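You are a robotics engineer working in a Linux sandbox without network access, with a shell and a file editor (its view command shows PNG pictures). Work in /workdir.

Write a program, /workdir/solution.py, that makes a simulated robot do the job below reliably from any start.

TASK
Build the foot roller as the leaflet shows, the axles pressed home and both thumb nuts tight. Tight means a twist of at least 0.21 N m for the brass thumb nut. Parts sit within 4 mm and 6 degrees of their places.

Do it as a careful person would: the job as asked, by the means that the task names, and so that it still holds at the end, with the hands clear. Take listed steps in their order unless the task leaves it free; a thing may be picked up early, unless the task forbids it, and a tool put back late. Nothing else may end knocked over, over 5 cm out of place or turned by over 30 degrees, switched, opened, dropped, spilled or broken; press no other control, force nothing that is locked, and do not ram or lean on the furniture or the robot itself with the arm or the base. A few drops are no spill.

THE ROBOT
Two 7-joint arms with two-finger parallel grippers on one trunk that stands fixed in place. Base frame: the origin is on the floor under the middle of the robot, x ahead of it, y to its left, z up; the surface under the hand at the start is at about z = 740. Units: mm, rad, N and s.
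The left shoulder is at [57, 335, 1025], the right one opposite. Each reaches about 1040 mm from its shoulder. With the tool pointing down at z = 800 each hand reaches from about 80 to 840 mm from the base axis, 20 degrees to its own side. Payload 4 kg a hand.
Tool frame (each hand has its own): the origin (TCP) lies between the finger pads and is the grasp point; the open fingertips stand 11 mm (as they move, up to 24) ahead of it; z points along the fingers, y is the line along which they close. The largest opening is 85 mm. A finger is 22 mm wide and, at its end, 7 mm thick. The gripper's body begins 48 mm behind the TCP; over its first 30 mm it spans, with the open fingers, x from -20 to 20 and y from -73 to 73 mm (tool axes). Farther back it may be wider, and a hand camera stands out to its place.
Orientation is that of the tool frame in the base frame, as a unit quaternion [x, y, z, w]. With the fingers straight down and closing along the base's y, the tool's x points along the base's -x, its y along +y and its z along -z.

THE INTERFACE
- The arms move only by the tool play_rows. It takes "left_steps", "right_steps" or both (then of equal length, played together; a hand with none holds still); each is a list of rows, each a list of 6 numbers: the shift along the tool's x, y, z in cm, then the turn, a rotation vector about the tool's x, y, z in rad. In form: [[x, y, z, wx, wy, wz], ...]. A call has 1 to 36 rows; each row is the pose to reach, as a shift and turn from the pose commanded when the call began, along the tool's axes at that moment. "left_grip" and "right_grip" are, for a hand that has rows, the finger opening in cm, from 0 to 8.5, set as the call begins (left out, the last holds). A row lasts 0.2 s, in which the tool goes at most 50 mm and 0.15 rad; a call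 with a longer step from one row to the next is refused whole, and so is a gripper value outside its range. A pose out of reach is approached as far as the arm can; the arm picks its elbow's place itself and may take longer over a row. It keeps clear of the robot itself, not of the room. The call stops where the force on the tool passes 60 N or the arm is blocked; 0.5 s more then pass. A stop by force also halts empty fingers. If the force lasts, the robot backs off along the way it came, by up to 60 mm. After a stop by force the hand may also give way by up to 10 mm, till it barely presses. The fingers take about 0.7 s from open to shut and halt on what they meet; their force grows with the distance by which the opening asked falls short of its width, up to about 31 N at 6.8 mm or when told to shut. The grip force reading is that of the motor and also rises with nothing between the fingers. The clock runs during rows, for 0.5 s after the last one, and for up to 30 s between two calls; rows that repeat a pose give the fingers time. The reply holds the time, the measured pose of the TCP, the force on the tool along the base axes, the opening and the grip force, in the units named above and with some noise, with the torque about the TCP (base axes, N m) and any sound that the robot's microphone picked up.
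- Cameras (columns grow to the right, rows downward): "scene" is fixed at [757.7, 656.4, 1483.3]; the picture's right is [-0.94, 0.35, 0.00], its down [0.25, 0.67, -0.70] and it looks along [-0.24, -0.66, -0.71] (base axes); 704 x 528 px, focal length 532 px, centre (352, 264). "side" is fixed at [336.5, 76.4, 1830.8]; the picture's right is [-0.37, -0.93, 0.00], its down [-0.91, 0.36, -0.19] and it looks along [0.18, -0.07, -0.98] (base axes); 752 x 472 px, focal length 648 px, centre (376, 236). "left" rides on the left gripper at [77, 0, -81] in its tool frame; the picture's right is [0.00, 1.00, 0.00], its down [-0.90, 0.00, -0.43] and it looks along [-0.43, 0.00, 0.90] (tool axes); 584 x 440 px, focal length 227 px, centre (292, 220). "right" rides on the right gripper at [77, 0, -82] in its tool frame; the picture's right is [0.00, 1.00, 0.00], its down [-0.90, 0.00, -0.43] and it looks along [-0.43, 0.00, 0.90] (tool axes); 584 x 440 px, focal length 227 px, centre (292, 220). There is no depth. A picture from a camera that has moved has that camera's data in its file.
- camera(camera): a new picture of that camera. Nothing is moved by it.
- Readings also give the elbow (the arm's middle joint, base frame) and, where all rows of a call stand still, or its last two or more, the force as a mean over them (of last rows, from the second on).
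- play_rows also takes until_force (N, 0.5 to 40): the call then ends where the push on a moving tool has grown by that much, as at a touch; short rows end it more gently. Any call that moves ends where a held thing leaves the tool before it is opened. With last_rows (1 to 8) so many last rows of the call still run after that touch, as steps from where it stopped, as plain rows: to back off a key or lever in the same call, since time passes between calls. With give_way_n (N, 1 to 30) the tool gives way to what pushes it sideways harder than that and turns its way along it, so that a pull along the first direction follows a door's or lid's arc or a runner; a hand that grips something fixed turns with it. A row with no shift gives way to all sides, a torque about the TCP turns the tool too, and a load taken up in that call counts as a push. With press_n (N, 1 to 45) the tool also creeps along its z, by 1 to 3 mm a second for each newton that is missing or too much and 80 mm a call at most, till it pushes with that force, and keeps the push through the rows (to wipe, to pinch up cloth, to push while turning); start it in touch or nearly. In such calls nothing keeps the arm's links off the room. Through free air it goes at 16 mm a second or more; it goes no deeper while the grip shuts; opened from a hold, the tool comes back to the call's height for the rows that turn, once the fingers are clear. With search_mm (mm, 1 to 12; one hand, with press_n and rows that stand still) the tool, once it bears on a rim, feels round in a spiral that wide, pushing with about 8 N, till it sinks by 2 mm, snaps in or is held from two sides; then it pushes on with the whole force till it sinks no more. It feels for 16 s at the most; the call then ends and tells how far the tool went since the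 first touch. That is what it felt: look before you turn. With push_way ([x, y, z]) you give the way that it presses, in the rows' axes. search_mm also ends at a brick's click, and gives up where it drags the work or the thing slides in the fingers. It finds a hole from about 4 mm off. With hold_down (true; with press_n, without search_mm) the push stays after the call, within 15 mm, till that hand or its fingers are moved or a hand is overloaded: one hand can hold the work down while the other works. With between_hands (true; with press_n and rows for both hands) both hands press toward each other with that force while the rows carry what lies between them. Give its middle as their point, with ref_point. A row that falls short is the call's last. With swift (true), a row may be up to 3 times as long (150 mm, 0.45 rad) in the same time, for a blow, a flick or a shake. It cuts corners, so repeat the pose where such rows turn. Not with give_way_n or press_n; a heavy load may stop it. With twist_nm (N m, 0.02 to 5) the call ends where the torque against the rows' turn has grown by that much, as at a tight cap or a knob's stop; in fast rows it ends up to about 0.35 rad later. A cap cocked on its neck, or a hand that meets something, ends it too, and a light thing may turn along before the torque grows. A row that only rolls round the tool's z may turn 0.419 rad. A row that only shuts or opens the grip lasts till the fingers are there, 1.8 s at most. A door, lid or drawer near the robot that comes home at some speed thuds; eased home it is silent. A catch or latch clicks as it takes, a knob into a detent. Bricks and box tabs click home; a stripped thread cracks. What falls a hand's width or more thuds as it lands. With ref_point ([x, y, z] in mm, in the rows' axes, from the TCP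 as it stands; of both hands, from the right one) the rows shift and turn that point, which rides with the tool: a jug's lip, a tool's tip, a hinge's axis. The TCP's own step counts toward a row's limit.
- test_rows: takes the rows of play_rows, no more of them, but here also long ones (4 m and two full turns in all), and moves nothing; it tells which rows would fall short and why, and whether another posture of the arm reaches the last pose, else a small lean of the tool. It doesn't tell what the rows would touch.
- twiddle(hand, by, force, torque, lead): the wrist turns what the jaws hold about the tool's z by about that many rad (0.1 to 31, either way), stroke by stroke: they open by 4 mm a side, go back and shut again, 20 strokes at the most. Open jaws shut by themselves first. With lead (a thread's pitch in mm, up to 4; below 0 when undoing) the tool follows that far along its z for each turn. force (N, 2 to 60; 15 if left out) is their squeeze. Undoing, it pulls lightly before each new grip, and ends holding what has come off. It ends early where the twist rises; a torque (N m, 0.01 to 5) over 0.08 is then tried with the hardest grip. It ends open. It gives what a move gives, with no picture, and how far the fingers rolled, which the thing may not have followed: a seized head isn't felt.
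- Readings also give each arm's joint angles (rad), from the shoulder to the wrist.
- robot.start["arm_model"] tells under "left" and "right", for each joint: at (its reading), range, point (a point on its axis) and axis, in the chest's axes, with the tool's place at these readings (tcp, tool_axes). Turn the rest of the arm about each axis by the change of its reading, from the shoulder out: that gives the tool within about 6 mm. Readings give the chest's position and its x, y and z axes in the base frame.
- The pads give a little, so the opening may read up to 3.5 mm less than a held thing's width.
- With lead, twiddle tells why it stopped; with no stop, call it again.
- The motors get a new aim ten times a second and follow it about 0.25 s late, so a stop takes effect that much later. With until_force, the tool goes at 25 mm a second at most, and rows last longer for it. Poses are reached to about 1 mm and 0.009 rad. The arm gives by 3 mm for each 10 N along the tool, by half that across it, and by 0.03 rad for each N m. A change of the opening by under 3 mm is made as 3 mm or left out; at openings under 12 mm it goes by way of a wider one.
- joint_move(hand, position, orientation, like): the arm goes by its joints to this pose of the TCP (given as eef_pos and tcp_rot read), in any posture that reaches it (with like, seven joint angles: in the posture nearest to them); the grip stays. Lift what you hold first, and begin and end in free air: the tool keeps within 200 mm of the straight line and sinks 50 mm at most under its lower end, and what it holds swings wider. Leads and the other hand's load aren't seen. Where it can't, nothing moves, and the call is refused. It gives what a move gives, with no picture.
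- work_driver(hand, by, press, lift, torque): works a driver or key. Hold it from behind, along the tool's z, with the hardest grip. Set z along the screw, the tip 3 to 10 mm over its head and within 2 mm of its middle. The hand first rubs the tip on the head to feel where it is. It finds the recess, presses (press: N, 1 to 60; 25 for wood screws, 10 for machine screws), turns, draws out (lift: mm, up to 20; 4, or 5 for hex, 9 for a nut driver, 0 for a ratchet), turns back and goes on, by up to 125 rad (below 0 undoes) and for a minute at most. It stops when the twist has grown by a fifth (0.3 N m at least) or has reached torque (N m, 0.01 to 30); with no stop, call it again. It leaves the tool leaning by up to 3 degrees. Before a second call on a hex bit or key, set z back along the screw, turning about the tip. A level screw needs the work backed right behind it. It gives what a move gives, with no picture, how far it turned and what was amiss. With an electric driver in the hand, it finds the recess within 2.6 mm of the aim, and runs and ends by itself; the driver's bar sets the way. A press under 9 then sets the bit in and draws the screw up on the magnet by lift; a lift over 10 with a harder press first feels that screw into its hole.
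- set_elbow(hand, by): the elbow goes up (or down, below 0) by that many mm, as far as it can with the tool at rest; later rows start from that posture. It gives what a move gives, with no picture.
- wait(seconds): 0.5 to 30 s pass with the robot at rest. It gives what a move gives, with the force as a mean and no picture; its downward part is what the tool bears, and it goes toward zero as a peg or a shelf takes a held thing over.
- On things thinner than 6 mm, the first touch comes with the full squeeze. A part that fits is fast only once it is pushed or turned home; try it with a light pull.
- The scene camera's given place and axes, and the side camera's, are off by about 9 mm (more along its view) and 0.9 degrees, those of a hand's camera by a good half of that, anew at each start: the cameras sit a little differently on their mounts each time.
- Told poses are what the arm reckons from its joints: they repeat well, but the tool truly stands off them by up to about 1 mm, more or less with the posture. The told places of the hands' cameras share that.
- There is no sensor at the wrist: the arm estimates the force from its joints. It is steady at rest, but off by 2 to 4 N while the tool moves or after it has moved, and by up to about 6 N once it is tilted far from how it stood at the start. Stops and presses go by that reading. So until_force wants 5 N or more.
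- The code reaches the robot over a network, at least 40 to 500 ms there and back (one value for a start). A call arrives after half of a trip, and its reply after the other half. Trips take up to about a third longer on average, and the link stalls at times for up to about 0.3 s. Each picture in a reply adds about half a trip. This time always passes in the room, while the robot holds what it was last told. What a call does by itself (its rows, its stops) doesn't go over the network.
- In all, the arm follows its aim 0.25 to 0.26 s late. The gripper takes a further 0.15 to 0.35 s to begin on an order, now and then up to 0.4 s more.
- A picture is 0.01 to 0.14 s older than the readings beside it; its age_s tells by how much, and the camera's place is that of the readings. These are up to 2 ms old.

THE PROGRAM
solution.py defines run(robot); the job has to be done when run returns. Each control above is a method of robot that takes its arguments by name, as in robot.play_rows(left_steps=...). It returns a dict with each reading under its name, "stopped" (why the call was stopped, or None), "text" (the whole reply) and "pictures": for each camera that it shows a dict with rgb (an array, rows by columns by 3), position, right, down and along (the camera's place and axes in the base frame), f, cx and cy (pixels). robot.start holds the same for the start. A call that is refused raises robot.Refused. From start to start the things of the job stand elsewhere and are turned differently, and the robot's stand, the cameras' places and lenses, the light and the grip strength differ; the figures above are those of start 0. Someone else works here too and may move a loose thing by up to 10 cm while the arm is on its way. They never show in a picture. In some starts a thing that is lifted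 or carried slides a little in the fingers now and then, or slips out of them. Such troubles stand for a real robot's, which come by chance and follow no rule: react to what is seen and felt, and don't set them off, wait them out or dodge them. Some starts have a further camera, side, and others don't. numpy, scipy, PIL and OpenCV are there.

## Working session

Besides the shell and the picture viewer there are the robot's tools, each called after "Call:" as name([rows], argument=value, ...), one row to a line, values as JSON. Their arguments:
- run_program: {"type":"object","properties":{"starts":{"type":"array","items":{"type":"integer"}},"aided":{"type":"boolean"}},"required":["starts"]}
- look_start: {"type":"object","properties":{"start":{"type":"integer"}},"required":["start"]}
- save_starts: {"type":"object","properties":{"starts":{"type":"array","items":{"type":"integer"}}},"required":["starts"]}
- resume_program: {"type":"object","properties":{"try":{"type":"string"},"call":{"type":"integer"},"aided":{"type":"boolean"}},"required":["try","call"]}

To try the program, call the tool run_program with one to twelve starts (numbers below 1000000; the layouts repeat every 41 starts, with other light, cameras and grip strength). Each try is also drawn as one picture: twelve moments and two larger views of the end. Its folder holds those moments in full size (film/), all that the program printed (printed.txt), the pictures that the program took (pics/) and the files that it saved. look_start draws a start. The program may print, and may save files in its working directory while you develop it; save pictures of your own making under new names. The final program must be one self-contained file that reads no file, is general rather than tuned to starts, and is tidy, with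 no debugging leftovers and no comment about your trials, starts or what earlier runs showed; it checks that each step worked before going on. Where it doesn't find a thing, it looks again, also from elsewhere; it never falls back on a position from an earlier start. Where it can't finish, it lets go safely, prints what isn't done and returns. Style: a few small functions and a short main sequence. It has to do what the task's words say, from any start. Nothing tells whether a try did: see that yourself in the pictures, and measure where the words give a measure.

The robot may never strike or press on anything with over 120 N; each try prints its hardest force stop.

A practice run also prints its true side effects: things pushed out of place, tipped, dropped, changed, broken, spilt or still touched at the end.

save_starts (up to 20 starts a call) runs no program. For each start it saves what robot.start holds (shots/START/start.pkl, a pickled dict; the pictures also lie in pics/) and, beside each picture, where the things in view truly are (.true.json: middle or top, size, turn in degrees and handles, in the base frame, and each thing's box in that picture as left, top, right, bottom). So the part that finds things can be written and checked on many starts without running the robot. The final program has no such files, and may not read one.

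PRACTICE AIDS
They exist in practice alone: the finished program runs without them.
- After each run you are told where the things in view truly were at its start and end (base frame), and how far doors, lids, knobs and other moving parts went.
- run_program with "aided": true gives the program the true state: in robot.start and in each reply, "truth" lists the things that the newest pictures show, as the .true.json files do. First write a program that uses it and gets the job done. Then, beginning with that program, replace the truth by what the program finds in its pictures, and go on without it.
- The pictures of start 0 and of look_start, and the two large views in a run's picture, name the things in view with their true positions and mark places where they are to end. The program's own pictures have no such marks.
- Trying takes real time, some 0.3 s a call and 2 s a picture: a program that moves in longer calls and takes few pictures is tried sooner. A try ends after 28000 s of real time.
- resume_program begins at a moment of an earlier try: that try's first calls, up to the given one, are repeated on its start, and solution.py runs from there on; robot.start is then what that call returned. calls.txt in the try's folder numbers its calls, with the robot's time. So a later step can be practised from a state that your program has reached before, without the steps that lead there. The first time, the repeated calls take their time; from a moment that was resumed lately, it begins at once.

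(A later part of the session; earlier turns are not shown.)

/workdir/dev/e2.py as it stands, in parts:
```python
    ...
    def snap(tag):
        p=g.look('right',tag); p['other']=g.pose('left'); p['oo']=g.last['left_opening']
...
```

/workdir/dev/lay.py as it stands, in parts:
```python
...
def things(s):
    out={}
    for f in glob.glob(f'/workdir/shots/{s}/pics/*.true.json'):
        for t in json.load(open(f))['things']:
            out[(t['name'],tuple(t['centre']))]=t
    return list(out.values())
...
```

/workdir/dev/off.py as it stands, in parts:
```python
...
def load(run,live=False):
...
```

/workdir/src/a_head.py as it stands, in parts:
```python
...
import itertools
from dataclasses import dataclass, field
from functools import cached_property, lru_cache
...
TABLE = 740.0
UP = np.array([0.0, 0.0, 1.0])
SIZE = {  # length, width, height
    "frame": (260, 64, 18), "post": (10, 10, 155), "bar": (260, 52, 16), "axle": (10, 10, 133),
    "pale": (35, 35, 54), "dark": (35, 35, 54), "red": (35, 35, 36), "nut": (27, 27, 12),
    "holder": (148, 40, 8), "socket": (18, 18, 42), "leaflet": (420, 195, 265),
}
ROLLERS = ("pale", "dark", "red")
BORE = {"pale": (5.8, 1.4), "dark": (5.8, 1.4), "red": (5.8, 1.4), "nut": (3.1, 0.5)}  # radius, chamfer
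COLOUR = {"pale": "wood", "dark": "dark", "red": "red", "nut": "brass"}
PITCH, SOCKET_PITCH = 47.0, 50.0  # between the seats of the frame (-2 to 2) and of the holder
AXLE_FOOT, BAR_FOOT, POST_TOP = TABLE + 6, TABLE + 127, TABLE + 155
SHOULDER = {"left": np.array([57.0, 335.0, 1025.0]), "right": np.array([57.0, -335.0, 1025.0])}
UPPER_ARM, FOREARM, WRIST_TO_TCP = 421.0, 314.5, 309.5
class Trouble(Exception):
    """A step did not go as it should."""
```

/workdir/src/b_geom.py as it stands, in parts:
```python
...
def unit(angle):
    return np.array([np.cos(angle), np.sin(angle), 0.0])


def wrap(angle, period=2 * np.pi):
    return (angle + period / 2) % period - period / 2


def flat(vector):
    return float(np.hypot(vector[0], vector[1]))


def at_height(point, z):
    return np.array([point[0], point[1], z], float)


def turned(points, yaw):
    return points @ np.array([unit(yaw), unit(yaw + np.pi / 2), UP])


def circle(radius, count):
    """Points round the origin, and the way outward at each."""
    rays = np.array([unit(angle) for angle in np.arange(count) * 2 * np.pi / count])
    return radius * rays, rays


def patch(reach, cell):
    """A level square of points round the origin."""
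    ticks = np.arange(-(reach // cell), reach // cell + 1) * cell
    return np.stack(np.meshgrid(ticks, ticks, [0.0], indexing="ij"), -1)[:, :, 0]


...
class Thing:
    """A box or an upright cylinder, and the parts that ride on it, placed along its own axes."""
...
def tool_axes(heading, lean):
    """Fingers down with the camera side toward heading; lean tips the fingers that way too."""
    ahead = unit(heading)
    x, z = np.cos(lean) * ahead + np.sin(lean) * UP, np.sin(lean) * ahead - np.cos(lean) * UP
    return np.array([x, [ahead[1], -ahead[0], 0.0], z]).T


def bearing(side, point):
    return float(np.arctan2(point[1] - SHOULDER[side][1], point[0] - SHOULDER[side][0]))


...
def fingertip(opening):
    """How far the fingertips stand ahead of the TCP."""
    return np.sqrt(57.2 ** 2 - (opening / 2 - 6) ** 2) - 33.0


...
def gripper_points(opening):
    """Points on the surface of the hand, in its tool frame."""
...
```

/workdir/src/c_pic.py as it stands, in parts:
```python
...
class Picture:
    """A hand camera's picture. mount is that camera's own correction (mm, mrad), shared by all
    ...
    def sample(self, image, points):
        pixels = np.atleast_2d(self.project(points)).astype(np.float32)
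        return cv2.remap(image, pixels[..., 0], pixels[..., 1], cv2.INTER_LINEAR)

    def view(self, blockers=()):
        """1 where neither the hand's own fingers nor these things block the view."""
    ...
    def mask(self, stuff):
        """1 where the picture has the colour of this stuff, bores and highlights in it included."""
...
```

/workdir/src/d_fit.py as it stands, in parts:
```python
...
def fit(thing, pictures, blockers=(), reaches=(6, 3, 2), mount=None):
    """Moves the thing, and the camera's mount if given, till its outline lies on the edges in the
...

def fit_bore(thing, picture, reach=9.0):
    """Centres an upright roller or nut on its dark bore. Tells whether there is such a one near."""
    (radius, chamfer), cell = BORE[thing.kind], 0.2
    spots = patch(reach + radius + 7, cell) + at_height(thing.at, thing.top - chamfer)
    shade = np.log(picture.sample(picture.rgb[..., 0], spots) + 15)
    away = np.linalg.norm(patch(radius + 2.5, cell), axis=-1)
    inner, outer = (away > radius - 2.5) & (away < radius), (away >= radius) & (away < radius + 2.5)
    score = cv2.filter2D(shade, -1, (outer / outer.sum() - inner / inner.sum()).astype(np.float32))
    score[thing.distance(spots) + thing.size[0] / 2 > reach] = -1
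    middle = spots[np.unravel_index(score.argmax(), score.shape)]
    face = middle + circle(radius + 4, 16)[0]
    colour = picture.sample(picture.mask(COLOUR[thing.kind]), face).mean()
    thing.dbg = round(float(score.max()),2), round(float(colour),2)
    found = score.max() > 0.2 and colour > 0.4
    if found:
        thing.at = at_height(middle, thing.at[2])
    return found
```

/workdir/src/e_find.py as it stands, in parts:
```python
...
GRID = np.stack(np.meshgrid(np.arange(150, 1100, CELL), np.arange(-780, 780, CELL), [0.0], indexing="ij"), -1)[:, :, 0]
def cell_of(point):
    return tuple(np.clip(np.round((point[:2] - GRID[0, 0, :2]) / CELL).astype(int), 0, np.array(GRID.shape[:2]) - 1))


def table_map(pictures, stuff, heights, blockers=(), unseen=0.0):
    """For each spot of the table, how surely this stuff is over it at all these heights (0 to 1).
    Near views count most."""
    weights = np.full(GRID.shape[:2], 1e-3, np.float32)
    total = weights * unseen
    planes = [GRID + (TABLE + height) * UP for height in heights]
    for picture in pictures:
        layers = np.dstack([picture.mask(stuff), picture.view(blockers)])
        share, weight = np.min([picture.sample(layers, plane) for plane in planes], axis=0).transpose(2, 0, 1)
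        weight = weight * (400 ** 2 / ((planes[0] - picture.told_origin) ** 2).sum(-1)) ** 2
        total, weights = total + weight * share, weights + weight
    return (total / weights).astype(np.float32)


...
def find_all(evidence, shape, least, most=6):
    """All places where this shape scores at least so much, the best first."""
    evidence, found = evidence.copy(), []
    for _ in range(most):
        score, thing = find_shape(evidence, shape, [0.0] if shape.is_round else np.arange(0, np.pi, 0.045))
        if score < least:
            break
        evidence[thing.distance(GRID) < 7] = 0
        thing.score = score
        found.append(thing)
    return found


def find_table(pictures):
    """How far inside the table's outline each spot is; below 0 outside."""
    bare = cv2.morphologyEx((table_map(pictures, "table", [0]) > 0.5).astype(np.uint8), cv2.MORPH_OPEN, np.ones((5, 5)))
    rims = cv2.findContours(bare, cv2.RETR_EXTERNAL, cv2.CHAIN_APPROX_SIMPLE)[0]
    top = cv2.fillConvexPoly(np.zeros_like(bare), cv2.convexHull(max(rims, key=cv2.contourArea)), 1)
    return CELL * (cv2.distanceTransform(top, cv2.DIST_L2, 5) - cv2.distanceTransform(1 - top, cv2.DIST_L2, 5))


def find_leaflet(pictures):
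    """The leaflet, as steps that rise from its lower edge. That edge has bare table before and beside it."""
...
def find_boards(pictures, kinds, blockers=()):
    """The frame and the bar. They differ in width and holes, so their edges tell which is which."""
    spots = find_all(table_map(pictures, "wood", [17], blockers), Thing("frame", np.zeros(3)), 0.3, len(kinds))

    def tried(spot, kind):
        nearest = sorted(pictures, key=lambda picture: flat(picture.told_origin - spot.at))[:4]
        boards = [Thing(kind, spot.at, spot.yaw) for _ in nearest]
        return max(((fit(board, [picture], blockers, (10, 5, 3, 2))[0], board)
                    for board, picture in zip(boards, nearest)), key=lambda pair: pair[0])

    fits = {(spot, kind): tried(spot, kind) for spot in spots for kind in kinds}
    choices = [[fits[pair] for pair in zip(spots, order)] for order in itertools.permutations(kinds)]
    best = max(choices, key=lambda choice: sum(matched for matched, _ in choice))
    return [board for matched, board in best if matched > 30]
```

```bash
cd /workdir && python3 - <<'E'
s=open('src/a_head.py').read()
s=s.replace('''SHOULDER = {''','''GRIP_HEIGHT = {"pale": 32, "dark": 32, "red": 14, "nut": 2, "bar": 2, "axle": 100}  # fingertips over the foot
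TRAVEL = POST_TOP + 12            # the lowest point of a hand or its load on the way
LEANS = (0.0, 0.15, 0.3, 0.45, 0.6, 0.75)
SHOULDER = {''')
s=s.replace("from dataclasses import dataclass, field","from dataclasses import dataclass, field, replace")
open('src/a_head.py','w').write(s)
s=open('src/e_find.py').read()
s=s.replace('''    """All places where this shape scores at least so much, the best first."""''','''    """All places where this shape scores at least so much, with their scores, the best first."""''')
s=s.replace('''        thing.score = score
        found.append(thing)''','''        found.append((score, thing))''')
s=s.replace('''    spots = find_all(table_map(pictures, "wood", [17], blockers), Thing("frame", np.zeros(3)), 0.3, len(kinds))
''','''    evidence = table_map(pictures, "wood", [17], blockers)
    spots = [spot for _, spot in find_all(evidence, Thing("frame", np.zeros(3)), 0.3, len(kinds))]
''')
s=s.replace("def table_map(pictures, stuff, heights, blockers=(), unseen=0.0):","def table_map(pictures, stuff, heights, blockers=()):").replace('''    weights = np.full(GRID.shape[:2], 1e-3, np.float32)
    total = weights * unseen
''','''    total, weights = 0.0, 1e-3
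''')
open('src/e_find.py','w').write(s)
s=open('src/d_fit.py').read()
s=s.replace("    thing.dbg = round(float(score.max()),2), round(float(colour),2)\n","")
s=s.replace('''def fit_bore(''','''def refit(thing, picture, blockers):
    """Finds a board or the holder again near where it was. Tells whether its edges are there."""
    for reaches in ((4, 2, 2), (16, 10, 5, 3, 2)):
        trial = replace(thing)
        matched, seen = fit(trial, [picture], blockers, reaches)
        if matched >= max(16, 0.55 * seen):
            thing.at, thing.yaw = trial.at, trial.yaw
            return True
    return False


def fit_bore(''')
open('src/d_fit.py','w').write(s)
s=open('src/b_geom.py').read()
s+='''def foot_in_hand(kind, lean):
    """Where the foot of an upright part lies in the tool frame when it is gripped at this lean."""
    aside, up = np.clip(14 * np.sin(lean), -9, 9), tool_axes(0, lean).T @ UP
    below = GRIP_HEIGHT[kind] + (11 - abs(aside)) * abs(np.sin(lean))
    return np.array([-aside, 0, fingertip(SIZE[kind][1])]) - below * up


'''
open('src/b_geom.py','w').write(s)
E
cat > src/f_hand.py <<'E'
# ---------------------------------------------------------------- the hands

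@dataclass
class Load:
    """The part in a hand: its foot in the tool frame and its yaw against the hand's heading."""
    kind: str
    foot: np.ndarray
    yaw: float = 0.0
    sound: bool = True            # False once it has shifted in the fingers


class Hand:
    """One arm with its gripper and camera. A pose is a point, a heading and a lean."""

    def __init__(self, robot, side, readings):
        self.robot, self.side, self.readings = robot, side, readings
        self.mount, self.load, self.parked, self.heard = np.zeros(6), None, False, ""

    def call(self, control, **arguments):
        reply = getattr(self.robot, control)(**arguments)
        self.readings.update(reply)
        self.heard += str(reply.get("heard") or "")
        return reply

    def read(self, name):
        return np.array(self.readings[f"{self.side}_{name}"], float)

    @property
    def point(self):
        return self.read("eef_pos")

    @property
    def axes(self):
        return Rotation.from_quat(self.read("tcp_rot")).as_matrix()

    @property
    def opening(self):
        return float(self.read("opening"))

    @property
    def heading(self):
        """Unwound by the last joint, which is at zero with the camera facing away from the shoulder."""
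        roll = self.read("joint angles")[6] * (-1 if self.side == "left" else 1)
        rough = bearing(self.side, self.point) + roll
        return rough + wrap(np.arctan2(self.axes[0, 1], -self.axes[1, 1]) - rough)

    @property
    def lean(self):
        return float(np.arctan2(self.axes[2, 0], -self.axes[2, 2]))

    @property
    def held(self):
        """The load, where it now is."""
        return Thing(self.load.kind, self.point + self.axes @ self.load.foot, self.heading + self.load.yaw)

    def play(self, rows, grip=None, **options):
        if grip is not None:
            options[f"{self.side}_grip"] = grip / 10
        self.parked = False
        reply = self.call("play_rows", **{f"{self.side}_steps": [list(map(float, row)) for row in rows]}, **options)
        if self.load and self.opening < SIZE[self.load.kind][1] * 0.6:
            kind, self.load = self.load.kind, None
            raise Trouble(f"the {kind} slipped out of the {self.side} hand")
        return reply

    def glide(self, point, heading, lean, step, rest, **options):
        """A straight move in rows of this length, turning on the way. Tells why it was stopped, if so."""
        start, axes, angles = self.point, self.axes, np.array([self.heading, self.lean])
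        turn = np.array([angles[0] if heading is None else heading, angles[1] if lean is None else lean]) - angles
        count = int(max(flat(turn) * 320 / step, np.linalg.norm(point - start) / step)) + 1
        if count > 33 or flat(turn) > 2.8:
            return (self.glide((start + point) / 2, *(angles + turn / 2), step, 0, **options)
                    or self.glide(point, *(angles + turn), step, rest, **options))
        rows = [[*(axes.T @ (point - start) * part / 10),
                 *Rotation.from_matrix(axes.T @ tool_axes(*(angles + turn * part))).as_rotvec()]
                for part in np.arange(1, count + 1) / count]
        return self.play(rows + rows[-1:] * rest, **options)["stopped"]

    def move(self, point, heading=None, lean=None, step=44.0, rest=1, **options):
        """A move through free air, which has to arrive."""
        for _ in range(3):
            stopped = self.glide(point, heading, lean, step, rest, **options)
            if stopped:
                raise Trouble(f"the {self.side} hand was {stopped}")
            if np.linalg.norm(self.point - point) < (2.0 if rest else 6.0):
                return
        if np.linalg.norm(self.point - point) > 6:
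            raise Trouble(f"the {self.side} hand does not get to {point.round()}")

    def feel(self, point, heading=None, lean=None, step=5.0, force=8):
        """A slow move that ends at a touch. Tells whether there was one."""
        return bool(self.glide(point, heading, lean, step, 1, until_force=force))

    def press(self, force, seconds=1.6, **options):
        down = [float(part) for part in self.axes.T @ -UP]
        return self.play([[0] * 6] * round(seconds / 0.2), press_n=force, push_way=down, **options)

    def grip(self, opening):
        self.play([[0] * 6], grip=opening)
        return self.opening

    def let_go(self):
        width, self.load = self.opening, None
        self.grip(min(width + 12, 85))

    def rise(self):
        """Straight up, till hand and load are over everything on the table."""
        lowest = self.held.at[2] if self.load else self.point[2] - 27
        if lowest < TRAVEL - 3:
            self.move(self.point + (TRAVEL - lowest) * UP, rest=0)

    def raise_elbow(self):
        """Keeps the elbow over the line to the wrist, away from the walls and the other arm."""
        aside = unit(bearing(self.side, self.point - WRIST_TO_TCP * self.axes[:, 2]) + np.pi / 2)
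        if abs((self.read("elbow") - SHOULDER[self.side]) @ aside) > 110:
            self.call("set_elbow", hand=self.side, by=200)

    def look(self):
        shot = self.call("camera", camera=self.side)["pictures"][self.side]
        return Picture(shot, self.mount, self.point, self.axes, self.opening)

    def stand(self, radius, outward, z):
        """The point at this distance from the shoulder, turned outward to the hand's own side."""
        angle = outward if self.side == "left" else -outward
        return at_height(SHOULDER[self.side] + radius * unit(angle), z), angle

    def park(self):
        if not self.parked:
            self.rise()
            self.move(*self.stand(210, 0.0, 1080), 0.0, rest=0)
            self.raise_elbow()
            self.parked = True


E
cat > src/g_world.py <<'E'
# ---------------------------------------------------------------- what stands where, and room for a hand

@dataclass
class Stance:
    """How a hand stands to take or leave a part. The part is let go by `fall` above its place."""
    cost: float
    heading: float
    lean: float
    fall: float = 0.0


def lifts(points, pieces, margins):
    """How far these points must be raised to pass the pieces, for each margin to the side."""
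    needed = np.zeros(len(margins))
    for piece in pieces:
        low = points[points[:, 2] < piece.top + 3]
        distance = piece.distance(low)
        needed = np.maximum(needed, [(piece.top + 3 - low[distance < margin, 2]).max(initial=0) for margin in margins])
    return needed


class World:
    """What is known to be on the table."""

    def __init__(self):
        self.things, self.inside = [], None

    def one(self, kind):
        for thing in self.things:
            if thing.kind == kind:
                return thing
        raise Trouble(f"the {kind} is not in sight")

    def pieces(self, kinds=SIZE):
        return [piece for thing in self.things if thing.kind in kinds for piece in thing.pieces()]

    def loose(self, kind):
        return [piece for piece in self.pieces({kind, "holder"}) if piece.kind == kind]

    def others(self, thing):
        return [piece for piece in self.pieces() if piece.kind != thing.kind or np.linalg.norm(piece.at - thing.at) > 5]

    def forget(self, gone):
        self.things = [thing for thing in self.things if thing is not gone]
        for holder in (thing for thing in self.things if thing.kind == "holder"):
            holder.parts = [part for part in holder.parts
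                            if part.kind != gone.kind or flat(holder.place(*part.at) - gone.at) > 20]

    def read_large_things(self, pictures):
        """The table, the leaflet, the boards and the holder. Known ones keep what rides on them."""
        if self.inside is None:
            self.inside, self.things = find_table(pictures), find_leaflet(pictures)
        leaflet, known = self.pieces({"leaflet"}), {thing.kind: thing for thing in self.things}
        kinds = ["frame"] if self.count("bar") else ["frame", "bar"]
        found = find_boards(pictures, kinds, leaflet)
        evidence = table_map(pictures, "grey", [6], leaflet + found) * (self.inside > 0)
        found += [holder for _, holder in find_all(evidence, Thing("holder", np.zeros(3)), 0.35, 1)]
        for thing in found:
            old = known.get(thing.kind)
            if old:
                old.at, old.yaw = thing.at, old.yaw + wrap(thing.yaw - old.yaw, np.pi)
                continue
            if thing.kind == "frame":
                thing.parts = [Thing("post", [seat * PITCH, 0, 0]) for seat in (-2, 2)]
            if thing.kind == "holder":
                thing.parts = [Thing(kind, [seat * SOCKET_PITCH, 0, up]) for seat in (-1, 0, 1)
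                               for kind, up in (("socket", 0), ("axle", AXLE_FOOT - TABLE))]
            self.things.append(thing)

    def read_small_things(self, pictures, near=None):
        """Forgets the rollers and nuts in whose place bare table shows, and adds new ones."""
        for picture in pictures:
            bare = picture.mask("table") * picture.view()
            self.things = [thing for thing in self.things if thing.kind not in COLOUR or picture.sample(
                bare, thing.place(0, up=thing.size[2] / 2) + circle(6, 8)[0]).mean() < 0.8]
        area = (self.inside > 0) & (True if near is None else np.linalg.norm((GRID - near)[..., :2], axis=-1) < 170)
        large, found = self.pieces({"leaflet", "frame", "bar", "holder"}), []
        for kind, colour in COLOUR.items():
            heights = [2, SIZE[kind][2] / 2, SIZE[kind][2] - 2]
            found += find_all(table_map(pictures, colour, heights, large) * area, Thing(kind, np.zeros(3)), 0.45)
        for score, thing in sorted(found, key=lambda pair: -pair[0]):
            if all(other.distance(thing.at) > 9 for other in self.things):
                nearest = sorted(pictures, key=lambda picture: flat(picture.told_origin - thing.at))[:3]
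                if any(fit_bore(thing, picture) for picture in nearest) or (near is None and score > 0.6):
                    self.things.append(thing)

    def count(self, kind, seat=None):
        """How many parts of this kind are on the frame, or on one of its seats."""
        return sum(part.kind == kind and seat in (None, round(part.at[0] / PITCH))
                   for thing in self.things if thing.kind == "frame" for part in thing.parts)

    def seat(self, kind, seat):
        """The next part of this kind, as it is to sit on that seat of the frame."""
        frame = self.one("frame")
        z = {"axle": AXLE_FOOT, "bar": BAR_FOOT, "nut": BAR_FOOT + SIZE["bar"][2]}.get(
            kind, frame.top + self.count(kind, seat) * SIZE[kind][2])
        return Thing(kind, at_height(frame.place(seat * PITCH), z), frame.yaw)

    def stance(self, side, part, lean, most_fall=0.0, headings=None):
        """The best way for this hand to hold the part where it is, and to come and go straight up."""
        outward, foot, best = bearing(side, part.at), foot_in_hand(part.kind, lean), None
        if headings is None:
            headings = (outward + np.arange(-10, 11) * np.pi / 12 if part.is_round
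                        else outward + wrap(part.yaw - outward, np.pi) + np.pi * np.arange(-1, 2))
        pieces = [piece for piece in self.others(part) if piece.distance(part.at) < 280]
        idle_hand = np.array([290, -SHOULDER[side][1], 0])
        for heading in headings:
            axes = tool_axes(heading, lean)
            tcp = part.at - axes @ foot
            camera, wrist = tcp + axes @ [105, 0, -85], tcp - WRIST_TO_TCP * axes[:, 2]
            if (not all(reaches(side, tcp + up * UP, heading, lean) for up in (0, TRAVEL - part.at[2]))
                    or min(flat(point - idle_hand) for point in (tcp, camera, wrist)) < 155):
                continue
            cost = 2 * lean ** 2 + 0.06 * abs(heading - outward) + max(0, 20 - self.inside[cell_of(camera)]) / 60
            points = tcp + gripper_points(part.size[1] + 14) @ axes.T
            if points[:, 2].min() < TABLE + 0.5 or (best and cost > best.cost):
                continue
            for fall, squeeze in zip(lifts(points, pieces, (14, 8, 4)), (0, 0.25, 1)):
                total = cost + squeeze + fall / 150
                if fall <= most_fall and (not best or total < best.cost):
                    best = Stance(total, heading, lean, fall)
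        return best

    def free_spots(self, part, clear_of=()):
        """The part on free spots of the table, those between the two hands first."""
        spots = GRID[::8, ::8][self.inside[::8, ::8] > 70] + TABLE * UP
        body = turned(patch(part.size[0] / 2, 8).reshape(-1, 3) * [1, part.size[1] / part.size[0], 0], part.yaw)
        for piece in self.pieces() + list(clear_of):
            spots = spots[piece.distance(spots[:, None] + body).min(1) > 30]
        return [replace(part, at=spot) for spot in sorted(spots, key=lambda spot: flat(spot - [480, 0, 0]))]


E
cat > src/h_job.py <<'E'
# ---------------------------------------------------------------- the job

class Job:
    """The two hands at work on the table."""

    def __init__(self, robot):
        readings = dict(robot.start)
        self.hands, self.world = [Hand(robot, side, readings) for side in SHOULDER], World()

    # ---- getting about and looking

    def travel(self, hand, point, heading, lean, **options):
        """Takes the hand to this pose over everything on the table, with the other hand out of the way."""
        for other in self.hands:
            if other is not hand:
                other.park()
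        hand.rise()
        start, end = np.r_[hand.point, hand.heading, hand.lean], np.r_[point, heading, lean]
        body = np.concatenate([pose[:3] + gripper_points(85) @ tool_axes(*pose[3:]).T
                               for pose in np.linspace(start, end, 9)[1:-1]])
        if lifts(body, self.world.pieces({"leaflet"}), [20])[0] > 0:
            middle = (start + end) / 2
            nearer = SHOULDER[hand.side] + 480 * unit(bearing(hand.side, middle))
            hand.move(at_height(nearer, max(start[2], end[2])), *middle[3:], rest=0)
        hand.move(point, heading, lean, **options)
        hand.raise_elbow()

    def overlook(self, hand, shift=0.0):
        """Four pictures of the hand's side of the table."""
        pictures = []
        for radius, outward, lean in ((330, 0.0, 0.12), (570, 0.0, 0.26), (600, -0.5, 0.26), (430, -0.66, 0.09)):
            self.travel(hand, *hand.stand(radius - 100 * shift, outward - 0.3 * shift, 1045), lean,
                        grip=None if hand.load else 85)
            pictures.append(hand.look())
        return pictures

    def calibrate(self, hand, overview):
        """Finds how the camera truly sits on the hand, from turning it over the nearest board."""
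        boards = [thing for thing in self.world.things if thing.kind in ("frame", "bar")]
        if not boards:
            raise Trouble("no board is in sight")
        board = min(boards, key=lambda board: flat(board.at - SHOULDER[hand.side]) + 80 * (board.kind == "frame"))
        outward, pictures = bearing(hand.side, board.at), []
        radius = np.clip(flat(board.at - SHOULDER[hand.side]), 340, 620)
        for turn, lean, back in ((-2.3, 0, 0), (0, 0, 0), (0, 0.4, 80), (2.3, 0, 0)):
            point = at_height(SHOULDER[hand.side] + (radius - back) * unit(outward), 945)
            self.travel(hand, point, outward + turn, lean, rest=2)
            pictures.append(hand.look())
        blockers = [piece for piece in self.world.pieces({"frame", "holder"}) if piece.is_round]
        for reaches in ((16, 10, 6, 3, 2, 2), (30, 22, 16, 10, 6, 3, 2, 2), (8, 8, 6, 4, 3, 2, 2)):
            hand.mount[:], trial = 0, replace(board)
            fit(trial, overview + pictures, blockers, reaches, hand.mount)
            matched, seen = fit(trial, pictures, blockers, [2])
            if matched > max(150, 0.8 * seen):
                return pictures
        hand.mount[:] = 0
        raise Trouble(f"the {hand.side} camera's pictures do not agree")

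    def survey(self, shift=0.0):
        """Looks the whole table over, calibrating the cameras the first time."""
        views = {hand: self.overlook(hand, shift) for hand in sorted(self.hands, key=lambda hand: hand.parked)}
        pictures = sum(views.values(), [])
        self.world.read_large_things(pictures)
        for hand in reversed(views):
            if not hand.mount.any():
                pictures += self.calibrate(hand, views[hand])
        self.world.read_large_things(pictures)
        self.world.read_small_things(pictures)

    def sight(self, picture, part):
        """The loose part, exactly where this picture shows it."""
        if part.kind in BORE:
            found = fit_bore(part, picture)
        else:
            board = self.world.one("holder") if part.kind == "axle" else part
            found = refit(board, picture, [piece for piece in self.world.pieces() if piece.is_round])
        if not found:
            if part.kind in BORE:
                self.world.forget(part)
                self.world.read_small_things([picture], part.at)
            raise Moved(f"the {part.kind} is not where it was")
        return min(self.world.loose(part.kind), key=lambda other: flat(other.at - part.at))

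    def sight_frame(self, hand, picture):
        """Finds the frame's exact place, by its board or by the bar on it."""
        frame = self.world.one("frame")
        board = self.world.seat("bar", 0) if self.world.count("bar") else replace(frame)
        blockers = [piece for piece in self.world.pieces() if piece.top > board.top + 1 and piece.kind != "leaflet"]
        if not refit(board, picture, blockers + ([hand.held] if hand.load else [])):
            raise Trouble("the frame is not where it was")
        frame.at, frame.yaw = at_height(board.at, TABLE), board.yaw

    def sight_load(self, hand, picture):
        """Measures where the part sits in the fingers. Returns how far off the expected place it is."""
        part, expected = hand.held, hand.held
        if part.kind == "axle":
            return 0.0
        if not (fit_bore(part, picture, 6) if part.kind in BORE else refit(part, picture, [])):
            return np.inf
        hand.load.foot, hand.load.yaw = hand.axes.T @ (part.at - hand.point), part.yaw - hand.heading
        return flat(part.at - expected.at)

    # ---- taking and leaving parts

    def pick(self, hand, part, stance):
        """Comes down in two steps, looking again after each, and grips the part."""
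        heading, lean, width = stance.heading, stance.lean, part.size[1]
        offset = tool_axes(heading, lean) @ foot_in_hand(part.kind, lean)
        self.travel(hand, at_height(part.at - offset, TRAVEL + 27), heading, lean, grip=width + 14)
        picture = hand.look()
        self.world.read_small_things([picture], part.at)
        part = self.sight(picture, part)
        if not self.world.stance(hand.side, part, lean, headings=[heading]):
            raise Moved(f"there is no room beside the {part.kind}")
        if part.kind != "axle":
            hand.move(part.at - offset + (part.size[2] - GRIP_HEIGHT[part.kind] + 10) * UP, heading, lean)
            part = self.sight(hand.look(), part)
        if not part.is_round:
            heading += wrap(part.yaw - heading, np.pi)
        if hand.feel(part.at - offset, heading, lean):
            raise Moved(f"the fingers met something beside the {part.kind}")
        if not width - 6 < hand.grip(0) < width + 3:
            hand.grip(width + 14)
            raise Moved(f"the fingers did not shut on the {part.kind}")
        hand.load = Load(part.kind, hand.axes.T @ (part.at - hand.point) * [1, 0, 1])
        self.world.forget(part)
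        hand.load.sound = self.sight_load(hand, hand.look()) < 4
        hand.rise()

    def over(self, hand, place, stance, height):
        """The pose that holds the load at this height over a place."""
        heading = stance.heading
        if not place.is_round:
            heading += wrap(place.yaw - hand.load.yaw - heading, np.pi)
        return at_height(place.at, height) - tool_axes(heading, stance.lean) @ hand.load.foot, heading, stance.lean

    def put_down(self, hand, place, stance):
        self.travel(hand, *self.over(hand, place, stance, TRAVEL), rest=0)
        hand.move(*self.over(hand, place, stance, TABLE + 65), rest=0)
        hand.feel(*self.over(hand, place, stance, TABLE + 12))
        hand.feel(*self.over(hand, place, stance, TABLE - 12), step=2)
        hand.let_go()
        self.world.things.append(place)
        hand.rise()

    def lower_onto(self, hand, place, stance, rim, bottom):
        """Lowers the load past the rim that it has to enter, feeling round for the way in if it rests on it."""
        hand.move(*self.over(hand, place, stance, rim + 5), step=25)
        touched = hand.feel(*self.over(hand, place, stance, rim - 4), step=2)
        for _ in range(3):
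            if touched:
                hand.press(12, search_mm=5)
            here = replace(place, at=hand.held.at)
            touched = hand.feel(*self.over(hand, here, stance, bottom), step=5 if here.at[2] > bottom + 15 else 2)
            if hand.held.at[2] < max(bottom, place.at[2]) + 3 or not touched:
                return
        hand.rise()
        hand.load.sound = False
        raise Trouble(f"the {place.kind} does not go onto its seat")

    def mount(self, hand, seat, stance):
        """Brings the load to its seat on the frame and leaves it there."""
        kind, frame = hand.load.kind, self.world.one("frame")
        place = self.world.seat(kind, seat)
        if kind == "bar":
            aside = min((frame.place(0, across) for across in (-110, 110)), key=lambda at: flat(at - SHOULDER[hand.side]))
            place = replace(place, at=aside)
        self.travel(hand, *self.over(hand, place, stance, TRAVEL))
        picture = hand.look()
        self.sight_frame(hand, picture)
        shift = self.sight_load(hand, picture)
        if shift > 1.5:
            print('SHIFT', kind, shift)
        place = self.world.seat(kind, seat)
        hand.move(*self.over(hand, place, stance, TRAVEL), rest=0) if flat(hand.held.at - place.at) > 4 else None
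        {"axle": self.mount_axle, "bar": self.mount_bar, "nut": self.mount_nut}.get(kind, self.mount_roller)(
            hand, seat, place, stance)
        frame.parts.append(Thing(kind, [seat * PITCH, 0, place.at[2] - TABLE]))
        hand.rise()
        hand.look()

    def mount_axle(self, hand, seat, place, stance):
        hand.heard = ""
        self.lower_onto(hand, place, stance, self.world.one("frame").top, AXLE_FOOT - 2)
        axle = replace(place, at=at_height(hand.held.at, AXLE_FOOT))
        if "snap" not in hand.heard:
            hand.feel(*self.over(hand, axle, stance, AXLE_FOOT - 9), step=1, force=24)
        hand.let_go()
        if "snap" not in hand.heard:
            edge = np.array([-10.5 * np.sign(stance.lean), 0, fingertip(0)])
            tcp = at_height(axle.at, axle.top) - tool_axes(stance.heading, stance.lean) @ edge
            hand.move(at_height(hand.point, tcp[2] + 8), rest=0)
            hand.move(tcp + 8 * UP, stance.heading, stance.lean, rest=4, grip=0)
            hand.feel(tcp - 5 * UP, step=2)
            hand.press(45, 2.0)
            if "snap" not in hand.heard:
                print("An axle took 45 N without a snap.")

    def mount_roller(self, hand, seat, place, stance):
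        rod_top = POST_TOP if abs(seat) == 2 else AXLE_FOOT + SIZE["axle"][2]
        self.lower_onto(hand, place, stance, rod_top, place.at[2] + max(stance.fall, 2))
        hand.let_go()

    def mount_bar(self, hand, seat, place, stance):
        self.lower_onto(hand, place, stance, POST_TOP, BAR_FOOT - 3)
        hand.let_go()

    def mount_nut(self, hand, seat, place, stance):
        self.lower_onto(hand, replace(place, at=at_height(place.at, POST_TOP - 5)), stance, POST_TOP, POST_TOP - 9)
        load, hand.load = hand.load, None
        for _ in range(7):
            reply = hand.call("twiddle", hand=hand.side, by=31, lead=1.0, torque=0.33)
            if reply["stopped"]:
                break
        print('nut', reply["stopped"], (hand.point + hand.axes @ load.foot)[2] - place.at[2])

    # ---- choosing

    def seatings(self, kind, seats, hands, leans):
        """The best seat and stance there for each hand and lean that has one."""
        best = {}
        for seat, hand, lean in itertools.product(seats, hands, leans):
            place = self.world.seat(kind, seat)
            if kind == "axle":
                place.at[2] -= 9
            stance = self.world.stance(hand.side, place, lean, 72 if kind in ROLLERS else 0)
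            if stance and (kind not in ("bar", "nut") or lean == 0):
                if (hand, lean) not in best or stance.cost < best[hand, lean][1].cost:
                    best[hand, lean] = seat, stance
        return best

    def fetch(self, parts, onward):
        """Picks the part that is easiest to bring on."""
        options = []
        for part, hand, lean in itertools.product(parts, self.hands, LEANS):
            direct = (hand, lean) in onward
            bound = 2 * lean ** 2 + (onward[hand, lean][1].cost if direct else 4) + 0.3 * hand.parked
            if (direct or part.kind != "axle") and (part.is_round or lean == 0) and all(bound < o[0] for o in options):
                stance = self.world.stance(hand.side, part, lean)
                if stance:
                    options.append((bound - 2 * lean ** 2 + stance.cost, hand, part, stance))
        if not options:
            raise Trouble("no such part is within reach" if parts else "no such part is in sight")
        self.pick(*min(options, key=lambda option: option[0])[1:])

    def set_aside(self, hand, onward, clear_of=()):
        """Stands the load on a free spot, from which a hand can take it on."""
        lean = min(LEANS, key=lambda lean: abs(lean - hand.lean))
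        for place in self.world.free_spots(hand.held, clear_of):
            stance = self.world.stance(hand.side, place, lean)
            if stance and (not onward or any(self.world.stance(h.side, place, lean) for h, lean in onward)):
                return self.put_down(hand, place, stance)
        raise Trouble(f"there is no free spot for the {hand.load.kind}")

    def advance(self, kind, seats):
        """One stage in the way of a part: into a hand, onto its seat, or to a better spot."""
        hand = next((hand for hand in self.hands if hand.load), None)
        onward = self.seatings(kind, seats, self.hands, LEANS)
        if not onward:
            raise Trouble(f"no hand has room at the {kind}'s seat")
        if not hand:
            return self.fetch(self.world.loose(kind), onward)
        way = hand, min(LEANS, key=lambda lean: abs(lean - hand.lean))
        if way in onward and (hand.load.sound or kind == "axle"):
            self.mount(hand, *onward[way])
        else:
            self.set_aside(hand, onward)

    def fit_parts(self, kind, seats, each):
        """Fits so many parts of this kind on each of these seats, looking again after any trouble."""
        troubles = 0
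        while open_seats := [seat for seat in seats if self.world.count(kind, seat) < each]:
            try:
                self.advance(kind, open_seats)
            except Trouble as trouble:
                troubles += 1
                print(f"Trouble: {trouble}.")
                if troubles > 6:
                    raise
                if not (isinstance(trouble, Moved) and kind in BORE and self.world.loose(kind)):
                    self.survey(troubles % 3 / 2)

    def draw_frame_near(self):
        """Pulls the frame along its length till upright hands reach both studs and its middle."""
        frame, home = self.world.one("frame"), self.world.one("frame").at
        for shift in sorted(np.arange(-240, 241, 20), key=abs):
            frame.at = home + shift * unit(frame.yaw)
            wanted = [self.seatings(kind, [seat], self.hands, [0.0]) for kind, seat in (("bar", 0), ("nut", -2), ("nut", 2))]
            end = int(2 * np.sign(shift))
            handle = Thing("pale", frame.place(end * PITCH, up=frame.size[2] + SIZE["pale"][2]))
            frame.at = home
            if all(wanted):
                break
        else:
            raise Trouble("the frame is out of reach")
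        if not shift:
            return
        lane = Thing("frame", frame.place(shift / 2), frame.yaw, (260 + abs(shift), 64, 18))
        for part in [part for part in self.world.things if part.kind in GRIP_HEIGHT]:
            if lane.distance(np.linspace(part.place(-part.size[0] / 2), part.place(part.size[0] / 2), 12)).min() < part.size[1] / 2 + 15:
                self.fetch([part], {})
                self.set_aside(next(hand for hand in self.hands if hand.load), {}, [lane])
        grip = replace(handle, at=handle.at - shift * unit(frame.yaw))
        ways = [(stance, hand) for hand in self.hands if (stance := self.world.stance(hand.side, grip, 0.0))]
        if not ways:
            raise Trouble("no hand reaches the frame")
        stance, hand = min(ways, key=lambda way: way[0].cost)
        offset = tool_axes(stance.heading, 0) @ foot_in_hand("pale", 0)
        self.travel(hand, at_height(grip.at - offset, TRAVEL + 27), stance.heading, 0.0, grip=49)
        self.sight_frame(hand, hand.look())
        if hand.feel(at_height(frame.place(end * PITCH), grip.at[2]) - offset) or hand.grip(0) < 29:
            raise Trouble("the fingers did not get hold of the frame")
        start = hand.point
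        hand.feel(start + shift * unit(frame.yaw), force=25)
        frame.at = at_height(frame.at + hand.point - start, TABLE)
        hand.let_go()
        hand.rise()
        self.sight_frame(hand, hand.look())


E
cat > src/z_main.py <<'E'
STEPS = (  # the leaflet's steps: kind of part, seats, parts on each seat
    ("axle", (-1, 0, 1), 1), ("pale", (-2, 2), 2), ("dark", (-1, 1), 2), ("red", (0,), 3),
    ("bar", (0,), 1), ("nut", (-2, 2), 1),
)


def run(robot):
    job = Job(robot)
    try:
        for hand in job.hands:
            hand.move(at_height(hand.point, 1060), rest=0)
        job.survey()
        for kind, seats, each in STEPS:
            if kind == "bar":
                job.draw_frame_near()
            job.fit_parts(kind, seats, each)
        print("The foot roller is built.")
    except Trouble as trouble:
        print(f"Stopped: {trouble}.")
    for hand in job.hands:
        hand.park()
E
python3 - <<'E'
s=open('/workdir/src/a_head.py').read()
s+='''class Moved(Trouble):
    """A part is not as it was last seen, and the hand is still empty."""


'''
open('/workdir/src/a_head.py','w').write(s)
E
dev/mk.sh
```

```text
ok
```

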